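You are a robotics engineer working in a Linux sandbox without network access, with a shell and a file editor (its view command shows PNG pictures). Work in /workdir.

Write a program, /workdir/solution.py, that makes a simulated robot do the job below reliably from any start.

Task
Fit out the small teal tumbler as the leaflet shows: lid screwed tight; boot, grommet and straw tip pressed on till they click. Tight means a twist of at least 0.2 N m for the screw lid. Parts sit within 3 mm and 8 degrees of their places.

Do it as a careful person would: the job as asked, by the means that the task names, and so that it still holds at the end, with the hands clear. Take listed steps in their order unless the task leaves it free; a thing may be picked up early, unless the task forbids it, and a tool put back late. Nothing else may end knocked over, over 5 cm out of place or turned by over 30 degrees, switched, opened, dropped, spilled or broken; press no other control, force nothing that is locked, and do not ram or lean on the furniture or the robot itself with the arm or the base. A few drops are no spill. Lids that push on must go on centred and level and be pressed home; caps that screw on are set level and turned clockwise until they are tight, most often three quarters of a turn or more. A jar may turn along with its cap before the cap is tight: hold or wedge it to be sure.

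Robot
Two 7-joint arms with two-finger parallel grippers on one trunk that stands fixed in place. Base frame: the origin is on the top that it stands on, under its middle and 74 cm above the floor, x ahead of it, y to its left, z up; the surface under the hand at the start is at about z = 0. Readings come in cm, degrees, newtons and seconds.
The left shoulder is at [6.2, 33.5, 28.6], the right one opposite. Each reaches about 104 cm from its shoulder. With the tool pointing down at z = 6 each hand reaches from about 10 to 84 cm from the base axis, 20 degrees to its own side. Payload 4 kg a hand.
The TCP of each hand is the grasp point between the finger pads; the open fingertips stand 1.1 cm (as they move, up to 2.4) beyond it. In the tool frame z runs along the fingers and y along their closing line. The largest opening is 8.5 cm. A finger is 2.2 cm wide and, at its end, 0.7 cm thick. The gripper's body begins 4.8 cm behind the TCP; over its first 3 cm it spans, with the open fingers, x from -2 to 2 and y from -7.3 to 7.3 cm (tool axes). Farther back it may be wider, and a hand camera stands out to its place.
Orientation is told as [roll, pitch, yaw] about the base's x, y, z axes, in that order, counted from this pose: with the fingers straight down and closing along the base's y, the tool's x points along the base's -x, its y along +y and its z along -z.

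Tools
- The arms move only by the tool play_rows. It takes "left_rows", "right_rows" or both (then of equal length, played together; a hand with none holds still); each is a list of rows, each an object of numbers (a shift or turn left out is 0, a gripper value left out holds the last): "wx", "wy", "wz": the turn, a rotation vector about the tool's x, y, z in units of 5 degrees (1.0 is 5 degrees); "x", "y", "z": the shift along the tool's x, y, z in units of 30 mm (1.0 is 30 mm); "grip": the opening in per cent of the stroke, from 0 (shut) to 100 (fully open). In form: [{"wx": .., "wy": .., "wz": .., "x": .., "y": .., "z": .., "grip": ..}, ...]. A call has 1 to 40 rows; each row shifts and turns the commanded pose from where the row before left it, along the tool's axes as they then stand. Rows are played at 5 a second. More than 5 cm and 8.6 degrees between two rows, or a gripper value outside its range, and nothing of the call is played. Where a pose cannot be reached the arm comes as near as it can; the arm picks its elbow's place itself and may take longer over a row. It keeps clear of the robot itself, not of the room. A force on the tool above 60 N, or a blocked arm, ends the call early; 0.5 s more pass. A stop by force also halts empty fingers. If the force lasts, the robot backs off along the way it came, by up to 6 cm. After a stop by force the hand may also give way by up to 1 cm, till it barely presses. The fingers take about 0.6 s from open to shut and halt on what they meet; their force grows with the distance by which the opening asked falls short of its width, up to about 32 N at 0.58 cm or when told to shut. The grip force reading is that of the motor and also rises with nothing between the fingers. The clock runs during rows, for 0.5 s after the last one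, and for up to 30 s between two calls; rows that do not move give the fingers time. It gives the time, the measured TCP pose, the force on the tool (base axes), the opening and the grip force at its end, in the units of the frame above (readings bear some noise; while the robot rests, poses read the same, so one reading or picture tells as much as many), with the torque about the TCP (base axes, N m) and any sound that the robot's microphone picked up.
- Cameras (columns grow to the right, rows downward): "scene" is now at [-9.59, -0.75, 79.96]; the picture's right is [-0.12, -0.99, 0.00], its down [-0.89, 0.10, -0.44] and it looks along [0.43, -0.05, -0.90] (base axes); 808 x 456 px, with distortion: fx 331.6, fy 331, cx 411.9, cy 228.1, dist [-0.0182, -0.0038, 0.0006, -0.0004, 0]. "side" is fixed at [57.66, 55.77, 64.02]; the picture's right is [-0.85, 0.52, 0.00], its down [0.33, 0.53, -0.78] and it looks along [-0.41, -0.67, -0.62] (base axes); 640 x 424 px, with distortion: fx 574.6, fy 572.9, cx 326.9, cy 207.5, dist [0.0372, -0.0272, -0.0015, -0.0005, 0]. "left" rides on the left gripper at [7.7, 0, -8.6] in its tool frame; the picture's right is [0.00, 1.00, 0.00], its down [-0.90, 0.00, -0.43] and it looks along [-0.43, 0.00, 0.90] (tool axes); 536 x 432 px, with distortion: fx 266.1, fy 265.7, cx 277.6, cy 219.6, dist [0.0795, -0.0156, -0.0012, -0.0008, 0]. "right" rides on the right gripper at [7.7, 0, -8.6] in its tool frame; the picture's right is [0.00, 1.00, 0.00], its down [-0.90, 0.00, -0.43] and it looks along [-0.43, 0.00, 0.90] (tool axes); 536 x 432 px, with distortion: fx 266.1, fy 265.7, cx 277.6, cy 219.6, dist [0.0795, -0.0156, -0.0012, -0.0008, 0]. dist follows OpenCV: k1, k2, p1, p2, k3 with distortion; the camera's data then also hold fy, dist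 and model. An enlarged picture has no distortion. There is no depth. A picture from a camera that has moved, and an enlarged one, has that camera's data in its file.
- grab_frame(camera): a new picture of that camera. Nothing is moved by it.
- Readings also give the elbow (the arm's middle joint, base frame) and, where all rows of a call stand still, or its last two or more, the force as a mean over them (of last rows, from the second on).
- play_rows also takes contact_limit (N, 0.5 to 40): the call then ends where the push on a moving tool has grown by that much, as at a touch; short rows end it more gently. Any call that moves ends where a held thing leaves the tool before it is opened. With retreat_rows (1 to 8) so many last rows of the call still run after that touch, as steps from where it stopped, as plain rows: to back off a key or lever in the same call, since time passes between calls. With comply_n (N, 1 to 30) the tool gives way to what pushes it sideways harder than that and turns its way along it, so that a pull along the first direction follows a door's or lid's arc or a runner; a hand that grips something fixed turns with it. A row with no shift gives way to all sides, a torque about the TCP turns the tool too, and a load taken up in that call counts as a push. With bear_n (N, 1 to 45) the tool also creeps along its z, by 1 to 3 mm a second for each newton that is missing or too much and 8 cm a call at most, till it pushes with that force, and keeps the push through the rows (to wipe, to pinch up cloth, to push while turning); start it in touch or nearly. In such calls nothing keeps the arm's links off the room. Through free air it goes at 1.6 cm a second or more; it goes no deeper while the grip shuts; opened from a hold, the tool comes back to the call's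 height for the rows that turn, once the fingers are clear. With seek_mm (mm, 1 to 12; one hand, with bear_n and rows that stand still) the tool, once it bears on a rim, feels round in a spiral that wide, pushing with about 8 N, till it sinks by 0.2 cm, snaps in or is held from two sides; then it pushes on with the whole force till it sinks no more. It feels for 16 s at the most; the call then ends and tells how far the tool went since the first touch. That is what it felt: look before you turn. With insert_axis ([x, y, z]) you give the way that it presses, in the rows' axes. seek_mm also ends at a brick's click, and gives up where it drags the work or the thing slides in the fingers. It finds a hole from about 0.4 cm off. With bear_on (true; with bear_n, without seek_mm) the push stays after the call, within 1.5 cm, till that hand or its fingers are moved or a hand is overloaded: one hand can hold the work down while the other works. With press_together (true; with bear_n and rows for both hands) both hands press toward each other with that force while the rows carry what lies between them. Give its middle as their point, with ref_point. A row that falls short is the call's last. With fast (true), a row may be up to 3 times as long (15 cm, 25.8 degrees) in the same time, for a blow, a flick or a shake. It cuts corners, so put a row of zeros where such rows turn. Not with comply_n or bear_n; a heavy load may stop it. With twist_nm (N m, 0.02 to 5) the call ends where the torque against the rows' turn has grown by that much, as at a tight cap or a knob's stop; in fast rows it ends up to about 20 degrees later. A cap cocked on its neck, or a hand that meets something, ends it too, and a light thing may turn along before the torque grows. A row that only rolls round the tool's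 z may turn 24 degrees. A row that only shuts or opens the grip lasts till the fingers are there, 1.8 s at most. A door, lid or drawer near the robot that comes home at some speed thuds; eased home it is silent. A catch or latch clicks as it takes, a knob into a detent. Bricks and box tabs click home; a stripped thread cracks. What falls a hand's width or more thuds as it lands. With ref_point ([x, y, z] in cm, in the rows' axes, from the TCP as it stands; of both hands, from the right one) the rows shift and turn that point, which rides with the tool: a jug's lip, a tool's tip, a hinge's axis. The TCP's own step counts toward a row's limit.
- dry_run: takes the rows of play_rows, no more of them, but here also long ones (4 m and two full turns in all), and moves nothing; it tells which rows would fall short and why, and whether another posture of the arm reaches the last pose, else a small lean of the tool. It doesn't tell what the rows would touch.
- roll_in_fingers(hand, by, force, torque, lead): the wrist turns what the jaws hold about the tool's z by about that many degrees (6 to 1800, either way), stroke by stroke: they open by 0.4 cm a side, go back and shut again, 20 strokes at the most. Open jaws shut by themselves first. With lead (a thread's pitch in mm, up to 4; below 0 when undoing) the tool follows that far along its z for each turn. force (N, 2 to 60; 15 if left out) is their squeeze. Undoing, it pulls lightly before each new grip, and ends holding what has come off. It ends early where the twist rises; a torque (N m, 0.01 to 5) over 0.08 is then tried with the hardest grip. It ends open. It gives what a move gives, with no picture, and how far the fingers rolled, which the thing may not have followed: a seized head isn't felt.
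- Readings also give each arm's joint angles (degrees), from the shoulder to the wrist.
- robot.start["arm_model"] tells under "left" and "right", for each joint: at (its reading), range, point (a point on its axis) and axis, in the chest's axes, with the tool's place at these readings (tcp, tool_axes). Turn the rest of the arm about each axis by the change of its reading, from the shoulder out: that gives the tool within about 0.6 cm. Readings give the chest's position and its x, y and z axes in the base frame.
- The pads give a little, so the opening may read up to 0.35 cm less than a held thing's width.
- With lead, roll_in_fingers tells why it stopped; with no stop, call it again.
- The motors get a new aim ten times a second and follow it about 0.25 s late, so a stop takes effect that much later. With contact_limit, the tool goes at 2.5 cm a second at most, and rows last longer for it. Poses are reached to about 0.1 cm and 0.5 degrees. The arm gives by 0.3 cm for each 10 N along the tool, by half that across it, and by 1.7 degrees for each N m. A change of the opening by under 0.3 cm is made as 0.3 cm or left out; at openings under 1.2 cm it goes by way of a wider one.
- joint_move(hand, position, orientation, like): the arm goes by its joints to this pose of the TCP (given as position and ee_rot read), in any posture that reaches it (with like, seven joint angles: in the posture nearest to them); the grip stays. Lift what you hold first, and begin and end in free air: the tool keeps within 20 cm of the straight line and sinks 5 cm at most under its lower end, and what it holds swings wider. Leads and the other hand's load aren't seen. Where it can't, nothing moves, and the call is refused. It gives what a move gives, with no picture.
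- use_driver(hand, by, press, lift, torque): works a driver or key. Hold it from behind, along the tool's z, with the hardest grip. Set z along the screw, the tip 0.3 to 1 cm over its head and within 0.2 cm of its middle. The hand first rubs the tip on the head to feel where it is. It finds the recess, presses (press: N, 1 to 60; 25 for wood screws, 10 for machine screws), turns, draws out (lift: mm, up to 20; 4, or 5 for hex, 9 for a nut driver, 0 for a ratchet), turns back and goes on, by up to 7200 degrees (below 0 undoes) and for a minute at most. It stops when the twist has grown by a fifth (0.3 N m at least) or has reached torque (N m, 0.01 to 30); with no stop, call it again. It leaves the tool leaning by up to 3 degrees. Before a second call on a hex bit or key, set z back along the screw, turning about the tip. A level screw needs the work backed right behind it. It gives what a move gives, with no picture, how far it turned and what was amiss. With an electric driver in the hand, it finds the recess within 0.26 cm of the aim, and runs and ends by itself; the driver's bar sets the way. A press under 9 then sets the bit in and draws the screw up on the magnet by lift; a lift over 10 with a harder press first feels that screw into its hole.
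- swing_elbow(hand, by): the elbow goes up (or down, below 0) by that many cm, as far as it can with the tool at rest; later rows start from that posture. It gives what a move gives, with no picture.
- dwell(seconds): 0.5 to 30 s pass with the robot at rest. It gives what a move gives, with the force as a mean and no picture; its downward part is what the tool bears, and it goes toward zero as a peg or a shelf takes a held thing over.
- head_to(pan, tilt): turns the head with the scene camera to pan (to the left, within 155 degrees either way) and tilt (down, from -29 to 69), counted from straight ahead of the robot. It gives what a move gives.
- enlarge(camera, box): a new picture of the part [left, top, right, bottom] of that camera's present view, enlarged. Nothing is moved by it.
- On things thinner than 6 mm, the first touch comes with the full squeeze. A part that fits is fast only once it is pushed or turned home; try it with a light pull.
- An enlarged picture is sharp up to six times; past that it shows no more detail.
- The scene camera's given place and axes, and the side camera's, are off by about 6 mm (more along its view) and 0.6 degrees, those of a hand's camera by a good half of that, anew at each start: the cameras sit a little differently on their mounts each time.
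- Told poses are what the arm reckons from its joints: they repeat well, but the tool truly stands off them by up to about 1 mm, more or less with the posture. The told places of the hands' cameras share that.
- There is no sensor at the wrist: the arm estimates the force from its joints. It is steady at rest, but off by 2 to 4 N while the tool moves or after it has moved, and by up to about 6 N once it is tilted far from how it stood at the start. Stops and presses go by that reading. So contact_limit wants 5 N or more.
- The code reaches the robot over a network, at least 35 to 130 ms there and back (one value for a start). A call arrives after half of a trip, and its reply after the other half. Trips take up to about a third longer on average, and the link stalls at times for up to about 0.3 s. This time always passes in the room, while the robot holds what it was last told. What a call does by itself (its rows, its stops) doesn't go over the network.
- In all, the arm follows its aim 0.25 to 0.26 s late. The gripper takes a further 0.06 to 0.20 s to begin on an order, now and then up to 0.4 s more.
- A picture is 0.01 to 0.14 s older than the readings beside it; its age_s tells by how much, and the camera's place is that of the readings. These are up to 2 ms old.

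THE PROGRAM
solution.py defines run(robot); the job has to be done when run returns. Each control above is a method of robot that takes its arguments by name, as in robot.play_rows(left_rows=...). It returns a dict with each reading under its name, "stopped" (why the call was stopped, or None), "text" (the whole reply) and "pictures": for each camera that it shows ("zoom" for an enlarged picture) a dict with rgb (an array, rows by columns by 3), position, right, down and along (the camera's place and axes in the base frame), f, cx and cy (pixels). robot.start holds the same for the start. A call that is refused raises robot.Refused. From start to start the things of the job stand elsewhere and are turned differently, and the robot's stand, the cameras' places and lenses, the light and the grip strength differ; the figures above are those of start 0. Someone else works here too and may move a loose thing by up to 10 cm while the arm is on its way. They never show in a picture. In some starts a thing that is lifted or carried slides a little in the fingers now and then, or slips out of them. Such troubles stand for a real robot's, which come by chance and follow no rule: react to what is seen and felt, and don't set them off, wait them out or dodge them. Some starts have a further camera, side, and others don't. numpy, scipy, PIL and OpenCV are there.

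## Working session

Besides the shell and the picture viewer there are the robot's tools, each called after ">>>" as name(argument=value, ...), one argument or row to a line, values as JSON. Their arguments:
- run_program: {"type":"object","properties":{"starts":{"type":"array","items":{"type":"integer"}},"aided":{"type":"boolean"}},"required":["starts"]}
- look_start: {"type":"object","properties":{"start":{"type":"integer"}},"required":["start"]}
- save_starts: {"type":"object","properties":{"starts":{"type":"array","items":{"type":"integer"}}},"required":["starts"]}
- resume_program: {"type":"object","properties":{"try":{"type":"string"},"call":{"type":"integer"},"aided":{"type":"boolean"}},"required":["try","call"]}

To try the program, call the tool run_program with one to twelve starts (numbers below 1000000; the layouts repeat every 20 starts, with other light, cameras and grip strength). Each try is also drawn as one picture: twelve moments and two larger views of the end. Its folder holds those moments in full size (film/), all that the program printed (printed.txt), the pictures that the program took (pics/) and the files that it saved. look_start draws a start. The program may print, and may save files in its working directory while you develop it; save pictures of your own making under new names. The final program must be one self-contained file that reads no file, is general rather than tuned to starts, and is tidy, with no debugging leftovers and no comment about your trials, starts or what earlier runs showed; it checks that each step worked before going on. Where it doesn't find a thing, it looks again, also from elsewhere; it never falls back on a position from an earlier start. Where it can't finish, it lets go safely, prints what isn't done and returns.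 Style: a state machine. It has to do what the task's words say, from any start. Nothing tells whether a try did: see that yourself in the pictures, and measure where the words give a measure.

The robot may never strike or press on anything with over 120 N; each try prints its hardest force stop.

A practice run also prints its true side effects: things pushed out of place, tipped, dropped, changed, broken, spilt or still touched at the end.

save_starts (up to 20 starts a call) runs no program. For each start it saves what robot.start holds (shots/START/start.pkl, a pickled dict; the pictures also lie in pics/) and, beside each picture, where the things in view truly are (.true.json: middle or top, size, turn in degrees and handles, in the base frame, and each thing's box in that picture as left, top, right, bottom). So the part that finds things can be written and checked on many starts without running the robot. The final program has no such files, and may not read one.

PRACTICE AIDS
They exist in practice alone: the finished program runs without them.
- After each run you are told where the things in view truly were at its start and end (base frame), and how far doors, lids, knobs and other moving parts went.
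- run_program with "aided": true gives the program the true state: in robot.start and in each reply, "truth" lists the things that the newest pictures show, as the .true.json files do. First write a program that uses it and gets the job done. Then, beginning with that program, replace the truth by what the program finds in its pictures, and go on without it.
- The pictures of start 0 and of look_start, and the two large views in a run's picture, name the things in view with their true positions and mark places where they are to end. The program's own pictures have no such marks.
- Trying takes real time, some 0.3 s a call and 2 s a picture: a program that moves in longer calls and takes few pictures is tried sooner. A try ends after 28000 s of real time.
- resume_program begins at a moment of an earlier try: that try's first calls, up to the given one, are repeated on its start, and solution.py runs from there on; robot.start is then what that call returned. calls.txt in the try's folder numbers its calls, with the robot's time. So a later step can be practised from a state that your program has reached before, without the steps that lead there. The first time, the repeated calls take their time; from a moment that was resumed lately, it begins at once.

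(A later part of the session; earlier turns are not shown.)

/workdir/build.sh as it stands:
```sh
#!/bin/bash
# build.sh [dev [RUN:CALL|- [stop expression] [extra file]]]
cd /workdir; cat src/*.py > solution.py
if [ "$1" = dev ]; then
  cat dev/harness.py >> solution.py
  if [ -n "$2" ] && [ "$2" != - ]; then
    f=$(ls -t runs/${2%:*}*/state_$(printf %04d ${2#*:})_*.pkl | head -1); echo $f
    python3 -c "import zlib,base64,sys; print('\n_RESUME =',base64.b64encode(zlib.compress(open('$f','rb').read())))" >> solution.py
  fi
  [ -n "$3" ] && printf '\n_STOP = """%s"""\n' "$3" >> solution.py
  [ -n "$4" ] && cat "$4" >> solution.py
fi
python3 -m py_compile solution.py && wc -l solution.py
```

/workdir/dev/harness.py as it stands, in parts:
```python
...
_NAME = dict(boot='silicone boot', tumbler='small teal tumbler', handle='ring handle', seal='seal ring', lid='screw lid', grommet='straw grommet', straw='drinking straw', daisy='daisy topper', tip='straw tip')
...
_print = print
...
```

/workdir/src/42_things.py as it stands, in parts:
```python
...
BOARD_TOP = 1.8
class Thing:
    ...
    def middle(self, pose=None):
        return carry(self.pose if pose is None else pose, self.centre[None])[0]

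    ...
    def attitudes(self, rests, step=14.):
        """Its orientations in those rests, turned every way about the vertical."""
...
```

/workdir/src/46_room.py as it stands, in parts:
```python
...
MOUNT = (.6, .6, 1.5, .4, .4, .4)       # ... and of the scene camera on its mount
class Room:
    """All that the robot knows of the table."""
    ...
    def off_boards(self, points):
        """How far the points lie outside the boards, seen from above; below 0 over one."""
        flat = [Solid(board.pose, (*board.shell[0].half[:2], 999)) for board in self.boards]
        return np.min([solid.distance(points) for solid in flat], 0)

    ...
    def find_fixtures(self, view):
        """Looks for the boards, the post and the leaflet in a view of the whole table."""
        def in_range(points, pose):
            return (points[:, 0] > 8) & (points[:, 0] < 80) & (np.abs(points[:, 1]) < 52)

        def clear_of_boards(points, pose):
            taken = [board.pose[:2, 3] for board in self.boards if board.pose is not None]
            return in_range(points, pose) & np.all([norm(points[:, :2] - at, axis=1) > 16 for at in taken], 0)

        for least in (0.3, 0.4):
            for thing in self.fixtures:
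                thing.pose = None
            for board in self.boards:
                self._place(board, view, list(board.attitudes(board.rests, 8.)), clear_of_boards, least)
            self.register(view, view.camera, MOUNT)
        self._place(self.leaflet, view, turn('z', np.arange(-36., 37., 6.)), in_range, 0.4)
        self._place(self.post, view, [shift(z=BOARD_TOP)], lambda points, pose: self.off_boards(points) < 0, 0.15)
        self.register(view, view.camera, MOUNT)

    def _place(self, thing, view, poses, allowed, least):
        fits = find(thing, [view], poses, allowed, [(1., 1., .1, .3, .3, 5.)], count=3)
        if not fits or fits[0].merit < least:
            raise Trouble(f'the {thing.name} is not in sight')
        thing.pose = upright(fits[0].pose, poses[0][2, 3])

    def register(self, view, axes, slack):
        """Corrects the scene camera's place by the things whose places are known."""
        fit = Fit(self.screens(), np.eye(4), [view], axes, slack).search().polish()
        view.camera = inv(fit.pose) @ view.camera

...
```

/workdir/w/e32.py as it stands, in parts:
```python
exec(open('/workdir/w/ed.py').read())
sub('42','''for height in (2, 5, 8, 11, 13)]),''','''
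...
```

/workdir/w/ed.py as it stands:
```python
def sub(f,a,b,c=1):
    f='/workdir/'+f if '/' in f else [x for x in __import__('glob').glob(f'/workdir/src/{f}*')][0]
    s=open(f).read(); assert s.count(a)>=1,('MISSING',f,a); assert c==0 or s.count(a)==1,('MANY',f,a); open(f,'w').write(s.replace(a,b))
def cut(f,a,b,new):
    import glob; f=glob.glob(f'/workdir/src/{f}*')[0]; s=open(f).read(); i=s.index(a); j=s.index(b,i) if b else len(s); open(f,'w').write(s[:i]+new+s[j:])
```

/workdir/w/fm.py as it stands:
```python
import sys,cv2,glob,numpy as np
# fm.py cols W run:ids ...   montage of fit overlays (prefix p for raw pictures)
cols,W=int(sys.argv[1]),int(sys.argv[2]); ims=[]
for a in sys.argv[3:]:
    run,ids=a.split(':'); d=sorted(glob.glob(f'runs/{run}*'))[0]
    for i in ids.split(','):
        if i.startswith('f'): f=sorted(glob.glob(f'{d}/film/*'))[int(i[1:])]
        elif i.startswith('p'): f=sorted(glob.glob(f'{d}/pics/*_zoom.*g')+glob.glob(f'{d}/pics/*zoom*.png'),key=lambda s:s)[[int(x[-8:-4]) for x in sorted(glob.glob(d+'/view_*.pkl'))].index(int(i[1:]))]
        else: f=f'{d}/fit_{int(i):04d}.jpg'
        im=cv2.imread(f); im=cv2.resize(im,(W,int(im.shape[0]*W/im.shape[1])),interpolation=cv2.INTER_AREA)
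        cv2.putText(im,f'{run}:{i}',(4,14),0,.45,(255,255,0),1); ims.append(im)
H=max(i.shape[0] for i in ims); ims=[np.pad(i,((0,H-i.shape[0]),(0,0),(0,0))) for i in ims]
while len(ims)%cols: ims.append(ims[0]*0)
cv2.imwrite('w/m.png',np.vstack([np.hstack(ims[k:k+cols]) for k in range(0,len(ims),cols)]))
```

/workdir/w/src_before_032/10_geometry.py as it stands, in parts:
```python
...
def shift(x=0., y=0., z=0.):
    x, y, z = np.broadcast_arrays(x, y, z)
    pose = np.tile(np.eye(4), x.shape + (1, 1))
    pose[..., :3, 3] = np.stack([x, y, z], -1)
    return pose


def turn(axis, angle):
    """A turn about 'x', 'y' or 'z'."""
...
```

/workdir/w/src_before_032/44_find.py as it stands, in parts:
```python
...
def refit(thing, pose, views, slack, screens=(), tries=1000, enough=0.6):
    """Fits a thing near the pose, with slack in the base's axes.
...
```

>>> run_program(
  starts=[328,334,342,343,345,351],
  aided=true,
)

```text
start 328: the program ran to its end; ended at 35 s after 28 calls; force stops 0; side effects: none; picture: runs/032_start328/film.png
truly, at the start (base frame, cm): silicone boot middle [22.8, 0.7, 1.3], turned -91.0 degrees; ring handle middle [22.0, 18.0, 5.9], turned -97.0 degrees; seal ring middle [23.7, 27.8, 2.9], turned -97.0 degrees; drinking straw middle [31.3, -25.0, 9.1], turned -95.0 degrees; daisy topper middle [20.7, -19.6, 3.2], turned -95.0 degrees; small teal tumbler middle [37.3, 25.8, 4.6], turned -107.0 degrees; screw lid middle [33.7, -20.4, 2.8], turned 173.0 degrees; straw grommet middle [22.6, -9.8, 1.0], turned -62.0 degrees; straw tip middle [20.2, -25.1, 3.9], turned -95.0 degrees; tumbler leaflet middle [53.1, -4.5, 13.3], turned -88.0 degrees; mica tub middle [61.5, -62.0, 3.5], turned -74.0 degrees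; cup parts board middle [28.4, 20.9, 4.6], turned -97.0 degrees; lid parts board middle [26.7, -20.1, 1.7], turned -95.0 degrees
truly, at the end (base frame, cm): silicone boot middle [22.8, 0.7, 1.3], turned -91.0 degrees; ring handle middle [22.0, 18.0, 5.9], turned -97.0 degrees; seal ring middle [23.7, 27.8, 2.9], turned -97.0 degrees; drinking straw middle [31.3, -25.0, 9.1], turned -95.0 degrees; daisy topper middle [20.7, -19.6, 3.2], turned -95.0 degrees; small teal tumbler middle [37.3, 25.8, 4.6], turned -107.0 degrees; screw lid middle [33.7, -20.4, 2.8], turned 173.0 degrees; straw grommet middle [22.6, -9.8, 1.0], turned -62.0 degrees; straw tip middle [20.2, -25.1, 3.9], turned -95.0 degrees
align [[-1.79, -1.1], [-1.84, -0.98]] -> [[0.31, -0.08], [0.23, 0.05]]
parts [0.2, 0.3, 0.2, 0.3, 0.2, 0.1, 0.1, 0.2, 0.2]
[28] Not done: boot, tumbler, handle, seal, lid, grommet, straw, daisy, tip
cpu 15

start 334: the program ran to its end; ended at 34 s after 27 calls; force stops 0; side effects: none; picture: runs/032_start334/film.png
truly, at the start (base frame, cm): silicone boot middle [17.1, 11.8, 1.3], turned -70.0 degrees; ring handle middle [18.1, 27.8, 5.9], turned -90.0 degrees; seal ring middle [18.6, 37.7, 2.9], turned -90.0 degrees; drinking straw middle [26.0, -14.2, 9.1], turned -106.0 degrees; daisy topper middle [16.7, -6.8, 3.2], turned -106.0 degrees; small teal tumbler middle [31.1, 26.4, 4.6], turned -61.0 degrees; screw lid middle [30.0, -8.8, 2.8], turned -33.0 degrees; straw grommet middle [18.2, -1.5, 2.0], turned -106.0 degrees; straw tip middle [15.1, -12.1, 3.9], turned -106.0 degrees; tumbler leaflet middle [50.3, 10.3, 13.3], turned -88.0 degrees; lid parts board middle [22.4, -8.5, 1.7], turned -106.0 degrees; cup parts board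 middle [24.1, 31.4, 4.6], turned -90.0 degrees; mica tub middle [57.5, 65.0, 3.5], turned -104.0 degrees
truly, at the end (base frame, cm): silicone boot middle [17.1, 11.8, 1.3], turned -70.0 degrees; ring handle middle [18.1, 27.8, 5.9], turned -90.0 degrees; seal ring middle [18.6, 37.7, 2.9], turned -90.0 degrees; drinking straw middle [26.0, -14.2, 9.1], turned -106.0 degrees; daisy topper middle [16.7, -6.8, 3.2], turned -106.0 degrees; small teal tumbler middle [31.1, 26.4, 4.6], turned -61.0 degrees; screw lid middle [30.0, -8.8, 2.8], turned -33.0 degrees; straw grommet middle [18.2, -1.5, 2.0], turned -106.0 degrees; straw tip middle [15.1, -12.1, 3.9], turned -106.0 degrees
align [[-1.7, -0.43], [-1.47, -0.54]] -> [[0.4, 0.57], [0.66, 0.46]]
parts [1.1, 1.0, 1.1, 1.1, 1.1, 1.2, 1.2, 1.2, 1.2]
[27] Not done: boot, tumbler, handle, seal, lid, grommet, straw, daisy, tip
cpu 17

start 342: the program ran to its end; ended at 34 s after 28 calls; force stops 0; side effects: none; picture: runs/032_start342/film.png
truly, at the start (base frame, cm): silicone boot middle [27.3, -13.4, 1.3], turned -86.0 degrees; ring handle middle [26.4, 9.2, 5.9], turned -98.0 degrees; seal ring middle [28.3, 19.0, 2.9], turned -98.0 degrees; drinking straw middle [39.5, -34.4, 9.1], turned -87.0 degrees; daisy topper middle [28.3, -30.6, 3.2], turned -87.0 degrees; small teal tumbler middle [40.0, 1.9, 4.6], turned -100.0 degrees; screw lid middle [36.7, -21.4, 2.8], turned -123.0 degrees; straw grommet middle [27.9, -25.1, 2.0], turned -87.0 degrees; straw tip middle [28.6, -36.1, 3.9], turned -87.0 degrees; tumbler leaflet middle [59.0, -11.0, 13.3], turned -90.0 degrees; cup parts board middle [32.9, 12.0, 4.6], turned -98.0 degrees; lid parts board middle [34.2, -30.2,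 1.7], turned -87.0 degrees; mica tub middle [66.5, -72.0, 3.5], turned -74.0 degrees
truly, at the end (base frame, cm): silicone boot middle [27.3, -13.4, 1.3], turned -86.0 degrees; ring handle middle [26.4, 9.2, 5.9], turned -98.0 degrees; seal ring middle [28.3, 19.0, 2.9], turned -98.0 degrees; drinking straw middle [39.5, -34.4, 9.1], turned -87.0 degrees; daisy topper middle [28.3, -30.6, 3.2], turned -87.0 degrees; small teal tumbler middle [40.0, 1.9, 4.6], turned -100.0 degrees; screw lid middle [36.7, -21.4, 2.8], turned -123.0 degrees; straw grommet middle [27.9, -25.1, 2.0], turned -87.0 degrees; straw tip middle [28.6, -36.1, 3.9], turned -87.0 degrees
align [[-0.66, 0.27], [-0.95, 0.5]] -> [[0.26, -0.26], [0.26, -0.02]]
parts [0.3, 1.4, 0.2, 0.4, 0.2, 0.2, 0.1, 0.1, 0.1]
[28] Not done: boot, tumbler, handle, seal, lid, grommet, straw, daisy, tip
cpu 17

start 343: the program ran to its end; ended at 37 s after 26 calls; force stops 0; side effects: none; picture: runs/032_start343/film.png
truly, at the start (base frame, cm): silicone boot middle [18.8, -4.2, 1.3], turned -89.0 degrees; ring handle middle [20.4, 12.2, 5.9], turned -86.0 degrees; seal ring middle [20.2, 22.1, 2.9], turned -86.0 degrees; drinking straw middle [28.6, -28.1, 9.1], turned -106.0 degrees; daisy topper middle [19.2, -20.8, 3.2], turned -106.0 degrees; small teal tumbler middle [35.3, 10.7, 4.6], turned -6.0 degrees; screw lid middle [36.0, -15.6, 2.2], turned -9.0 degrees; straw grommet middle [20.7, -15.5, 2.0], turned -106.0 degrees; straw tip middle [17.7, -26.1, 3.9], turned -106.0 degrees; tumbler leaflet middle [51.0, -2.0, 13.3], turned -92.0 degrees; mica tub middle [56.5, -67.0, 3.5], turned -74.0 degrees; lid parts board middle [25.0, -22.5, 1.7], turned -106.0 degrees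; cup parts board middle [26.1, 16.3, 4.6], turned -86.0 degrees
truly, at the end (base frame, cm): silicone boot middle [18.8, -4.2, 1.3], turned -89.0 degrees; ring handle middle [20.4, 12.2, 5.9], turned -86.0 degrees; seal ring middle [20.2, 22.1, 2.9], turned -86.0 degrees; drinking straw middle [28.6, -28.1, 9.1], turned -106.0 degrees; daisy topper middle [19.2, -20.8, 3.2], turned -106.0 degrees; small teal tumbler middle [35.3, 10.7, 4.6], turned -6.0 degrees; screw lid middle [36.0, -15.6, 2.2], turned -9.0 degrees; straw grommet middle [20.7, -15.5, 2.0], turned -106.0 degrees; straw tip middle [17.7, -26.1, 3.9], turned -106.0 degrees
 in e
    def e(): return [np.round(min((b.pose[:2, 3] - _T[n]['centre'][:2] for n in ('cup parts board', 'lid parts board')), key=norm), 2).tolist() for b in self.boards]
                              ~~~^^^^^^^^^^^^^^^^^^^^^^^^^^^^^^^^^^^^^^^^^^^^^^^^^^^^^^^^^^^^^^^^^^^^^^^^^^^^^^^^^^^^^^^^^^^^^^^^^
  File "solution.py", line 2510, in <genexpr>
    def e(): return [np.round(min((b.pose[:2, 3] - _T[n]['centre'][:2] for n in ('cup parts board', 'lid parts board')), key=norm), 2).tolist() for b in self.boards]
                                                   ~~^^^
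KeyError: 'cup parts board'

cpu 7

start 345: the program ran to its end; ended at 39 s after 27 calls; force stops 0; side effects: none; picture: runs/032_start345/film.png
truly, at the start (base frame, cm): silicone boot middle [23.6, -3.1, 1.3], turned -78.0 degrees; ring handle middle [22.9, 13.4, 5.9], turned -89.0 degrees; seal ring middle [23.1, 23.3, 2.9], turned -89.0 degrees; drinking straw middle [32.4, -26.0, 9.1], turned -98.0 degrees; daisy topper middle [22.2, -20.0, 3.2], turned -98.0 degrees; small teal tumbler middle [32.0, 22.1, 4.6], turned -40.0 degrees; screw lid middle [34.2, -13.4, 2.8], turned 58.0 degrees; straw grommet middle [23.0, -14.5, 2.0], turned -98.0 degrees; straw tip middle [21.4, -25.4, 3.9], turned -98.0 degrees; tumbler leaflet middle [53.7, -3.3, 13.3], turned -85.0 degrees; lid parts board middle [28.2, -20.8, 1.7], turned -98.0 degrees; cup parts board middle [28.8, 17.2, 4.6], turned -89.0 degrees
truly, at the end (base frame, cm): silicone boot middle [23.6, -3.1, 1.3], turned -78.0 degrees; ring handle middle [22.9, 13.4, 5.9], turned -89.0 degrees; seal ring middle [23.1, 23.3, 2.9], turned -89.0 degrees; drinking straw middle [32.4, -26.0, 9.1], turned -98.0 degrees; daisy topper middle [22.2, -20.0, 3.2], turned -98.0 degrees; small teal tumbler middle [32.0, 22.1, 4.6], turned -40.0 degrees; screw lid middle [34.2, -13.4, 2.8], turned 58.0 degrees; straw grommet middle [23.0, -14.5, 2.0], turned -98.0 degrees; straw tip middle [21.4, -25.4, 3.9], turned -98.0 degrees
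 in e
    def e(): return [np.round(min((b.pose[:2, 3] - _T[n]['centre'][:2] for n in ('cup parts board', 'lid parts board')), key=norm), 2).tolist() for b in self.boards]
                              ~~~^^^^^^^^^^^^^^^^^^^^^^^^^^^^^^^^^^^^^^^^^^^^^^^^^^^^^^^^^^^^^^^^^^^^^^^^^^^^^^^^^^^^^^^^^^^^^^^^^
  File "solution.py", line 2510, in <genexpr>
    def e(): return [np.round(min((b.pose[:2, 3] - _T[n]['centre'][:2] for n in ('cup parts board', 'lid parts board')), key=norm), 2).tolist() for b in self.boards]
                                                   ~~^^^
KeyError: 'cup parts board'

cpu 7

start 351: the program ran to its end; ended at 37 s after 29 calls; force stops 0; side effects: none; picture: runs/032_start351/film.png
truly, at the start (base frame, cm): silicone boot middle [23.2, -6.4, 1.3], turned -63.0 degrees; ring handle middle [24.9, 8.0, 5.9], turned -79.0 degrees; seal ring middle [23.6, 17.8, 2.9], turned -79.0 degrees; drinking straw middle [30.2, -31.5, 9.1], turned -100.0 degrees; daisy topper middle [20.1, -25.3, 3.2], turned -100.0 degrees; small teal tumbler middle [36.8, 21.1, 4.6], turned -108.0 degrees; screw lid middle [33.9, -19.6, 2.8], turned -175.0 degrees; straw grommet middle [24.1, -15.6, 0.9], turned -32.0 degrees; straw tip middle [19.2, -30.7, 3.9], turned -100.0 degrees; tumbler leaflet middle [56.6, -5.5, 13.3], turned -91.0 degrees; cup parts board middle [30.2, 12.7, 4.6], turned -79.0 degrees; mica tub middle [61.5, -67.0, 3.5], turned -75.0 degrees; lid parts board middle [26.0, -26.3, 1.7], turned -100.0 degrees
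truly, at the end (base frame, cm): silicone boot middle [23.2, -6.4, 1.3], turned -63.0 degrees; ring handle middle [24.9, 8.0, 5.9], turned -79.0 degrees; seal ring middle [23.6, 17.8, 2.9], turned -79.0 degrees; drinking straw middle [30.2, -31.5, 9.1], turned -100.0 degrees; daisy topper middle [20.1, -25.3, 3.2], turned -100.0 degrees; small teal tumbler middle [36.8, 21.1, 4.6], turned -108.0 degrees; screw lid middle [33.9, -19.6, 2.8], turned -175.0 degrees; straw grommet middle [24.1, -15.6, 0.9], turned -32.0 degrees; straw tip middle [19.2, -30.7, 3.9], turned -100.0 degrees
align [[0.1, 0.93], [0.44, 0.81]] -> [[0.3, -0.01], [0.36, -0.1]]
parts [0.3, 0.2, 0.2, 0.3, 0.3, 0.3, 0.4, 0.3, 0.4]
[29] Not done: boot, tumbler, handle, seal, lid, grommet, straw, daisy, tip
cpu 16
```

```bash
cd /workdir; grep -v "^  [0-9]* [lr] " runs/032_start334/log.txt | cut -c1-170 | head -50; ls runs/032_start334/fit*
```

```text
== prepare boot [0]
  7 grab_frame left 
  9 enlarge left [187, 203, 366, 346]
  11 enlarge left [156, 183, 397, 377]
  13 enlarge left [84, 121, 468, 431]
     fit calibrate score 0.93 shown 1.00 step [-0.36  0.34 -0.1 ] [-0.1   0.08 -0.11]
     fit calibrate score 0.93 shown 1.00 step [-0.36  0.34 -0.1 ] [-0.1   0.08 -0.11]
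  14 grab_frame right 
  16 enlarge right [189, 200, 368, 344]
  18 enlarge right [161, 183, 396, 373]
  20 enlarge right [90, 127, 467, 431]
     fit calibrate score 0.94 shown 1.00 step [-0.48  0.23 -0.2 ] [-0.12  0.14 -0.12]
     fit calibrate score 0.94 shown 1.00 step [-0.48  0.23 -0.2 ] [-0.12  0.14 -0.12]
   after prepare cpu 1.5: boot: none
== survey boot [20]
  21 head_to  
  22 grab_frame scene 
  23 enlarge scene [141, 0, 681, 304]
     fit register score 0.66 shown 0.90 step [ 0.47 -2.1   0.28] [-1.44 -0.31  0.04]
     fit register score 0.66 shown 0.90 step [ 0.1  -0.32 -0.04] [-0.21 -0.06  0.  ]
     fit register score 0.73 shown 0.90 step [0.04 0.51 0.08] [ 0.34 -0.03  0.02]
  24 enlarge left [253, 110, 431, 254]
  25 enlarge right [23, 118, 202, 262]
     fit align score 0.47 shown 0.51 step [ 2.12  1.   -0.  ] [ 0.   -0.   -0.03]
  26 enlarge scene [178, 135, 474, 302]
  27 enlarge scene [348, 135, 644, 301]
     look_for 0.71 boot at [17.71 12.8   1.09] err [ 0.61  1.   -0.21] tilt 1.2/0 age 0
     look_for 0.77 tumbler at [31.56 27.19  4.76] err [0.46 0.79 0.16] tilt 89.0/90 age 0
     fit look_for:handle score 0.84 shown 0.97 step [-0.   -0.   -0.01] [-0.03 -0.01  0.28]
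     look_for 0.81 handle at [18.62 28.81  5.86] err [ 0.52  1.01 -0.04] tilt 1.2/0 age 0
     look_for 0.88 seal at [19.28 38.57  2.88] err [ 0.68  0.87 -0.02] tilt 1.6/0 age 0
     look_for 0.85 lid at [30.46 -7.81  2.72] err [ 0.46  0.99 -0.08] tilt 1.0/0 age 0
     look_for 0.75 grommet at [18.67 -0.45  1.97] err [ 0.47  1.05 -0.03] tilt 0.0/0 age 0
     look_for 0.81 straw at [ 26.17 -13.05   9.07] err [ 0.17  1.15 -0.03] tilt 0.1/0 age 0
     look_for 0.71 daisy at [17.09 -5.7   3.13] err [ 0.39  1.1  -0.07] tilt 0.0/0 age 0
     look_for 0.81 tip at [ 15.44 -10.92   3.92] err [0.34 1.18 0.02] tilt 3.2/0 age 0
     fit settled:seal score 0.93 shown 1.00 step [-0.    0.01 -0.  ] [-0. -0. -0.]
     fit settled:seal score 0.93 shown 1.00 step [-0.  0. -0.] [-0.  0. -0.]
     fit settled:lid score 0.83 shown 1.00 step [ 0.01 -0.   -0.  ] [-0. -0. -0.]
     fit settled:handle score 0.49 shown 1.00 step [-0.16  0.07 -0.  ] [ 0.   0.  -0.8]
     fit settled:straw score 0.89 shown 0.89 step [-0. -0. -0.] [ 0. -0. -0.]
     fit settled:tip score 0.75 shown 1.00 step [0.04 0.   0.  ] [ 0.  0. -0.]
     fit settled:tip score 0.78 shown 1.00 step [0.03 0.   0.  ] [ 0.  0. -0.]
     fit settled:tumbler score 0.81 shown 1.00 step [ 0.02  0.01 -0.  ] [-0.    0.   -0.02]
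     fit settled:grommet score 0.75 shown 1.00 step [ 0. -0. -0.] [ 0. -0. -0.]
     fit settled:grommet score 0.75 shown 0.94 step [ 0.  0. -0.] [ 0. -0.  0.]
     fit settled:boot score 0.73 shown 1.00 step [ 0.01  0.02 -0.  ] [-0.  0.  0.]
     fit settled:daisy score 0.71 shown 1.00 step [-0. -0.  0.] [-0.   -0.   -0.03]
     fit settled:daisy score 0.71 shown 1.00 step [-0. -0. -0.] [-0.   -0.   -0.04]
   after survey cpu 14.8: boot at [17.66 12.79  1.27] err [ 0.56  0.99 -0.03] tilt 0.0/0 age 0
runs/032_start334/fit_0009.jpg
runs/032_start334/fit_0011.jpg
runs/032_start334/fit_0013.jpg
runs/032_start334/fit_0016.jpg
runs/032_start334/fit_0018.jpg
runs/032_start334/fit_0020.jpg
runs/032_start334/fit_0023.jpg
runs/032_start334/fit_0024.jpg
runs/032_start334/fit_0025.jpg
runs/032_start334/fit_0026.jpg
runs/032_start334/fit_0027.jpg
```

```bash
cd /workdir; python3 w/fm.py 3 520 032_start334:23,24,25; grep "align\|calibrate" runs/032_start3*/log.txt | uniq | cut -c1-150
```

```text
runs/032_start328/log.txt:     fit calibrate score 0.87 shown 1.00 step [ 0.31 -0.13 -0.02] [-0.25 -0.2  -0.15]
runs/032_start328/log.txt:     fit calibrate score 0.95 shown 1.00 step [ 0.43 -0.14 -0.07] [-0.2   0.09 -0.18]
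runs/032_start328/log.txt:     fit align score 0.82 shown 0.49 step [ 2.08  1.03 -0.  ] [-0.   -0.   -0.04]
runs/032_start334/log.txt:     fit calibrate score 0.93 shown 1.00 step [-0.36  0.34 -0.1 ] [-0.1   0.08 -0.11]
runs/032_start334/log.txt:     fit calibrate score 0.94 shown 1.00 step [-0.48  0.23 -0.2 ] [-0.12  0.14 -0.12]
runs/032_start334/log.txt:     fit align score 0.47 shown 0.51 step [ 2.12  1.   -0.  ] [ 0.   -0.   -0.03]
runs/032_start342/log.txt:     fit calibrate score 0.94 shown 1.00 step [-0.01 -0.16 -0.5 ] [-0.19 -0.26 -0.06]
runs/032_start342/log.txt:     fit calibrate score 0.92 shown 1.00 step [-0.06 -0.07  0.18] [-0.18 -0.06  0.15]
runs/032_start342/log.txt:     fit align score 0.63 shown 0.46 step [ 1.07 -0.53 -0.  ] [-0.   -0.    0.39]
runs/032_start343/log.txt:     fit calibrate score 0.95 shown 1.00 step [-0.14 -0.19  0.01] [-0.1  -0.04 -0.07]
runs/032_start343/log.txt:     fit calibrate score 0.95 shown 1.00 step [-0.04 -0.24 -0.48] [-0.28 -0.62  0.07]
runs/032_start343/log.txt:    whole.camera = room.align(views) @ whole.camera
runs/032_start343/log.txt:    a = e(); c = _al(self, views); _print('align', a, '->', e()); return c
runs/032_start345/log.txt:     fit calibrate score 0.95 shown 1.00 step [ 0.21 -0.37  0.13] [-0.56 -0.24 -0.02]
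runs/032_start345/log.txt:     fit calibrate score 0.92 shown 1.00 step [ 0.27 -0.04  0.29] [-0.45 -0.52  0.17]
runs/032_start345/log.txt:    whole.camera = room.align(views) @ whole.camera
runs/032_start345/log.txt:    a = e(); c = _al(self, views); _print('align', a, '->', e()); return c
runs/032_start351/log.txt:     fit calibrate score 0.92 shown 1.00 step [ 0.29 -0.28  1.  ] [-0.17  0.35 -0.1 ]
runs/032_start351/log.txt:     fit calibrate score 0.94 shown 1.00 step [ 0.22 -0.22 -0.14] [-0.48  0.39  0.  ]
runs/032_start351/log.txt:     fit align score 0.49 shown 0.54 step [ 0.06 -0.92  0.  ] [ 0.   -0.   -0.42]
```

View /workdir/w/m.png

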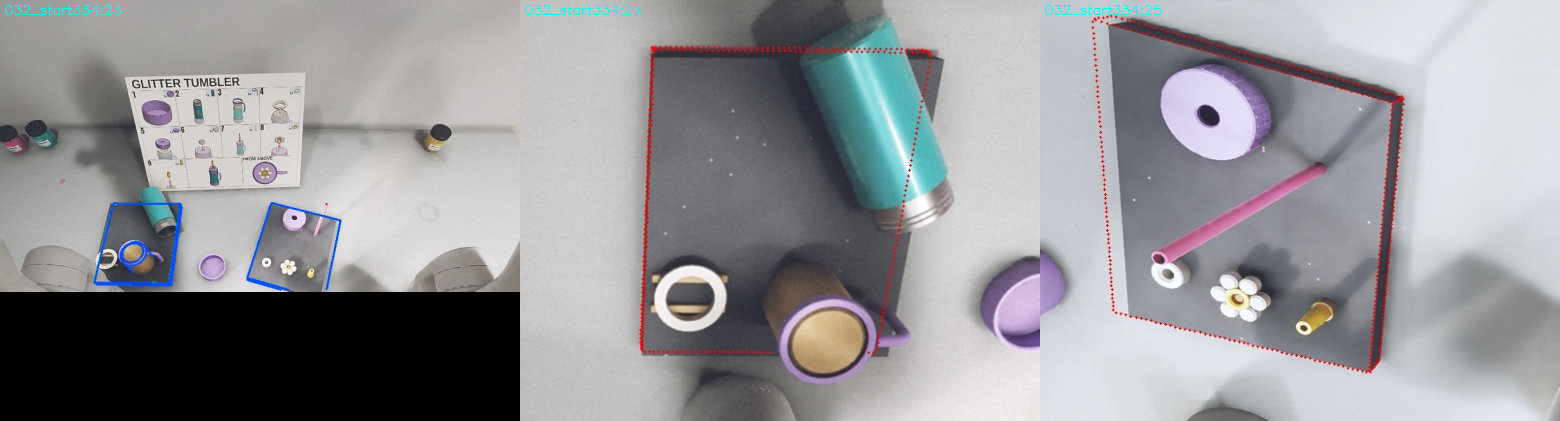

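```bash
cd /workdir; cat > w/e33.py <<'E'
exec(open('/workdir/w/ed.py').read())
cut('46','''        for least in (0.3, 0.4):''','''    def _place''','''        for least in (0.3, 0.4):
            for thing in self.fixtures:
                thing.pose = None
            for board in self.boards:
                self._place(board, view, list(board.attitudes(board.rests, 8.)), clear_of_boards, least)
            self.register(view, view.camera, MOUNT)
        self._place(self.leaflet, view, turn('z', np.arange(-36., 37., 6.)), in_range, 0.4)
        self._place(self.post, view, [shift(z=BOARD_TOP)], lambda points, pose: self.off_boards(points) < 0, 0.15)
        poses = sorted((board.pose for board in self.boards), key=lambda pose: norm((pose - self.post.pose)[:2, 3]))
        for board, pose in zip(self.boards, poses):         # the wider one bears the post
            board.pose = refit(board, pose, [view], (.6, .6, 0, 0, 0, 1.5)).pose
        self.register(view, view.camera, MOUNT)

''')
E
python3 w/e33.py; cat > w/x.py <<'E'

_sv = Room.survey
def _s2(self, views, parts):
    _sv(self, views, parts); _print('parts', [np.round(norm((p.middle() - _T[_NAME[p.name]]['centre'])[:2]), 1).item() if p.pose is not None else None for p in parts])
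Room.survey = _s2
E
./build.sh dev - "name == 'next'" w/x.py
```

```text
2514 solution.py
```

>>> run_program(
  starts=[334,343,345,351],
  aided=true,
)

```text
start 334: the program ran to its end; ended at 35 s after 27 calls; force stops 0; side effects: none; picture: runs/033_start334/film.png
truly, at the start (base frame, cm): silicone boot middle [17.1, 11.8, 1.3], turned -70.0 degrees; ring handle middle [18.1, 27.8, 5.9], turned -90.0 degrees; seal ring middle [18.6, 37.7, 2.9], turned -90.0 degrees; drinking straw middle [26.0, -14.2, 9.1], turned -106.0 degrees; daisy topper middle [16.7, -6.8, 3.2], turned -106.0 degrees; small teal tumbler middle [31.1, 26.4, 4.6], turned -61.0 degrees; screw lid middle [30.0, -8.8, 2.8], turned -33.0 degrees; straw grommet middle [18.2, -1.5, 2.0], turned -106.0 degrees; straw tip middle [15.1, -12.1, 3.9], turned -106.0 degrees; tumbler leaflet middle [50.3, 10.3, 13.3], turned -88.0 degrees; lid parts board middle [22.4, -8.5, 1.7], turned -106.0 degrees; cup parts board middle [24.1, 31.4, 4.6], turned -90.0 degrees; mica tub middle [57.5, 65.0, 3.5], turned -104.0 degrees
truly, at the end (base frame, cm): silicone boot middle [17.1, 11.8, 1.3], turned -70.0 degrees; ring handle middle [18.1, 27.8, 5.9], turned -90.0 degrees; seal ring middle [18.6, 37.7, 2.9], turned -90.0 degrees; drinking straw middle [26.0, -14.2, 9.1], turned -106.0 degrees; daisy topper middle [16.7, -6.8, 3.2], turned -106.0 degrees; small teal tumbler middle [31.1, 26.4, 4.6], turned -61.0 degrees; screw lid middle [30.0, -8.8, 2.8], turned -33.0 degrees; straw grommet middle [18.2, -1.5, 2.0], turned -106.0 degrees; straw tip middle [15.1, -12.1, 3.9], turned -106.0 degrees
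parts [0.2, 0.2, 0.1, 0.3, 0.2, 0.2, 0.2, 0.1, 0.2]
[27] Not done: boot, tumbler, handle, seal, lid, grommet, straw, daisy, tip
cpu 17

start 343: the program ran to its end; ended at 37 s after 28 calls; force stops 0; side effects: none; picture: runs/033_start343/film.png
truly, at the start (base frame, cm): silicone boot middle [18.8, -4.2, 1.3], turned -89.0 degrees; ring handle middle [20.4, 12.2, 5.9], turned -86.0 degrees; seal ring middle [20.2, 22.1, 2.9], turned -86.0 degrees; drinking straw middle [28.6, -28.1, 9.1], turned -106.0 degrees; daisy topper middle [19.2, -20.8, 3.2], turned -106.0 degrees; small teal tumbler middle [35.3, 10.7, 4.6], turned -6.0 degrees; screw lid middle [36.0, -15.6, 2.2], turned -9.0 degrees; straw grommet middle [20.7, -15.5, 2.0], turned -106.0 degrees; straw tip middle [17.7, -26.1, 3.9], turned -106.0 degrees; tumbler leaflet middle [51.0, -2.0, 13.3], turned -92.0 degrees; mica tub middle [56.5, -67.0, 3.5], turned -74.0 degrees; lid parts board middle [25.0, -22.5, 1.7], turned -106.0 degrees; cup parts board middle [26.1, 16.3, 4.6], turned -86.0 degrees
truly, at the end (base frame, cm): silicone boot middle [18.8, -4.2, 1.3], turned -89.0 degrees; ring handle middle [20.4, 12.2, 5.9], turned -86.0 degrees; seal ring middle [20.2, 22.1, 2.9], turned -86.0 degrees; drinking straw middle [28.6, -28.1, 9.1], turned -106.0 degrees; daisy topper middle [19.2, -20.8, 3.2], turned -106.0 degrees; small teal tumbler middle [35.3, 10.7, 4.6], turned -6.0 degrees; screw lid middle [36.0, -15.6, 2.2], turned -9.0 degrees; straw grommet middle [20.7, -15.5, 2.0], turned -106.0 degrees; straw tip middle [17.7, -26.1, 3.9], turned -106.0 degrees
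parts [0.1, 0.2, 0.1, 0.1, 1.1, 0.1, 0.3, 0.2, 0.2]
[28] Not done: boot, tumbler, handle, seal, lid, grommet, straw, daisy, tip
cpu 17

start 345: the program ran to its end; ended at 39 s after 29 calls; force stops 0; side effects: none; picture: runs/033_start345/film.png
truly, at the start (base frame, cm): silicone boot middle [23.6, -3.1, 1.3], turned -78.0 degrees; ring handle middle [22.9, 13.4, 5.9], turned -89.0 degrees; seal ring middle [23.1, 23.3, 2.9], turned -89.0 degrees; drinking straw middle [32.4, -26.0, 9.1], turned -98.0 degrees; daisy topper middle [22.2, -20.0, 3.2], turned -98.0 degrees; small teal tumbler middle [32.0, 22.1, 4.6], turned -40.0 degrees; screw lid middle [34.2, -13.4, 2.8], turned 58.0 degrees; straw grommet middle [23.0, -14.5, 2.0], turned -98.0 degrees; straw tip middle [21.4, -25.4, 3.9], turned -98.0 degrees; tumbler leaflet middle [53.7, -3.3, 13.3], turned -85.0 degrees; lid parts board middle [28.2, -20.8, 1.7], turned -98.0 degrees; cup parts board middle [28.8, 17.2, 4.6], turned -89.0 degrees
truly, at the end (base frame, cm): silicone boot middle [23.6, -3.1, 1.3], turned -78.0 degrees; ring handle middle [22.9, 13.4, 5.9], turned -89.0 degrees; seal ring middle [23.1, 23.3, 2.9], turned -89.0 degrees; drinking straw middle [32.4, -26.0, 9.1], turned -98.0 degrees; daisy topper middle [22.2, -20.0, 3.2], turned -98.0 degrees; small teal tumbler middle [32.0, 22.1, 4.6], turned -40.0 degrees; screw lid middle [34.2, -13.4, 2.8], turned 58.0 degrees; straw grommet middle [23.0, -14.5, 2.0], turned -98.0 degrees; straw tip middle [21.4, -25.4, 3.9], turned -98.0 degrees
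parts [0.3, 0.2, 0.2, 0.2, 0.2, 0.3, 0.5, 0.4, 0.4]
[29] Not done: boot, tumbler, handle, seal, lid, grommet, straw, daisy, tip
cpu 29

start 351: the program ran to its end; ended at 37 s after 29 calls; force stops 0; side effects: none; picture: runs/033_start351/film.png
truly, at the start (base frame, cm): silicone boot middle [23.2, -6.4, 1.3], turned -63.0 degrees; ring handle middle [24.9, 8.0, 5.9], turned -79.0 degrees; seal ring middle [23.6, 17.8, 2.9], turned -79.0 degrees; drinking straw middle [30.2, -31.5, 9.1], turned -100.0 degrees; daisy topper middle [20.1, -25.3, 3.2], turned -100.0 degrees; small teal tumbler middle [36.8, 21.1, 4.6], turned -108.0 degrees; screw lid middle [33.9, -19.6, 2.8], turned -175.0 degrees; straw grommet middle [24.1, -15.6, 0.9], turned -32.0 degrees; straw tip middle [19.2, -30.7, 3.9], turned -100.0 degrees; tumbler leaflet middle [56.6, -5.5, 13.3], turned -91.0 degrees; cup parts board middle [30.2, 12.7, 4.6], turned -79.0 degrees; mica tub middle [61.5, -67.0, 3.5], turned -75.0 degrees; lid parts board middle [26.0, -26.3, 1.7], turned -100.0 degrees
truly, at the end (base frame, cm): silicone boot middle [23.2, -6.4, 1.3], turned -63.0 degrees; ring handle middle [24.9, 8.0, 5.9], turned -79.0 degrees; seal ring middle [23.6, 17.8, 2.9], turned -79.0 degrees; drinking straw middle [30.2, -31.5, 9.1], turned -100.0 degrees; daisy topper middle [20.1, -25.3, 3.2], turned -100.0 degrees; small teal tumbler middle [36.8, 21.1, 4.6], turned -108.0 degrees; screw lid middle [33.9, -19.6, 2.8], turned -175.0 degrees; straw grommet middle [24.1, -15.6, 0.9], turned -32.0 degrees; straw tip middle [19.2, -30.7, 3.9], turned -100.0 degrees
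parts [0.3, 0.2, 0.2, 0.3, 0.3, 0.3, 0.5, 0.4, 0.4]
[29] Not done: boot, tumbler, handle, seal, lid, grommet, straw, daisy, tip
cpu 17
```

```bash
cd /workdir; grep "align\|register" runs/033_start3*/log.txt | cut -c1-150
```

```text
runs/033_start334/log.txt:     fit register score 0.66 shown 0.90 step [ 0.54 -2.03  0.29] [-1.4  -0.35  0.04]
runs/033_start334/log.txt:     fit register score 0.66 shown 0.90 step [ 0.08 -0.36 -0.05] [-0.24 -0.04  0.  ]
runs/033_start334/log.txt:     fit register score 0.77 shown 0.92 step [0.1  0.47 0.13] [ 0.3  -0.09  0.01]
runs/033_start334/log.txt:     fit align score 0.59 shown 0.52 step [ 1.73 -0.04 -0.  ] [ 0.   -0.    0.34]
runs/033_start343/log.txt:     fit register score 0.91 shown 1.00 step [-0.35 -0.37 -0.  ] [-0.24  0.22 -0.04]
runs/033_start343/log.txt:     fit register score 0.86 shown 1.00 step [-0.15 -0.14 -0.02] [-0.08  0.09 -0.01]
runs/033_start343/log.txt:     fit register score 0.89 shown 1.00 step [ 0.1   0.43 -0.04] [ 0.28 -0.06 -0.01]
runs/033_start343/log.txt:     fit align score 0.64 shown 0.51 step [-0.31  0.83 -0.  ] [-0.   -0.   -0.08]
runs/033_start345/log.txt:     fit register score 0.90 shown 1.00 step [-0.21 -2.62  0.39] [-1.8   0.13 -0.07]
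runs/033_start345/log.txt:     fit register score 0.92 shown 1.00 step [0.15 0.13 0.11] [ 0.07 -0.09  0.  ]
runs/033_start345/log.txt:     fit register score 0.91 shown 1.00 step [-0.12  0.29  0.07] [ 0.18  0.08 -0.02]
runs/033_start345/log.txt:     fit align score 0.64 shown 0.51 step [ 1.61  0.34 -0.  ] [-0.   -0.   -0.22]
runs/033_start351/log.txt:     fit register score 0.83 shown 1.00 step [ 1.29  0.35 -0.45] [ 0.27 -0.81  0.08]
runs/033_start351/log.txt:     fit register score 0.84 shown 1.00 step [-0.15 -0.23 -0.08] [-0.14  0.1  -0.02]
runs/033_start351/log.txt:     fit register score 0.86 shown 1.00 step [-0.17 -0.07 -0.04] [-0.04  0.11 -0.02]
runs/033_start351/log.txt:     fit align score 0.52 shown 0.54 step [ 0.08 -0.96  0.  ] [ 0.   -0.   -0.26]
```

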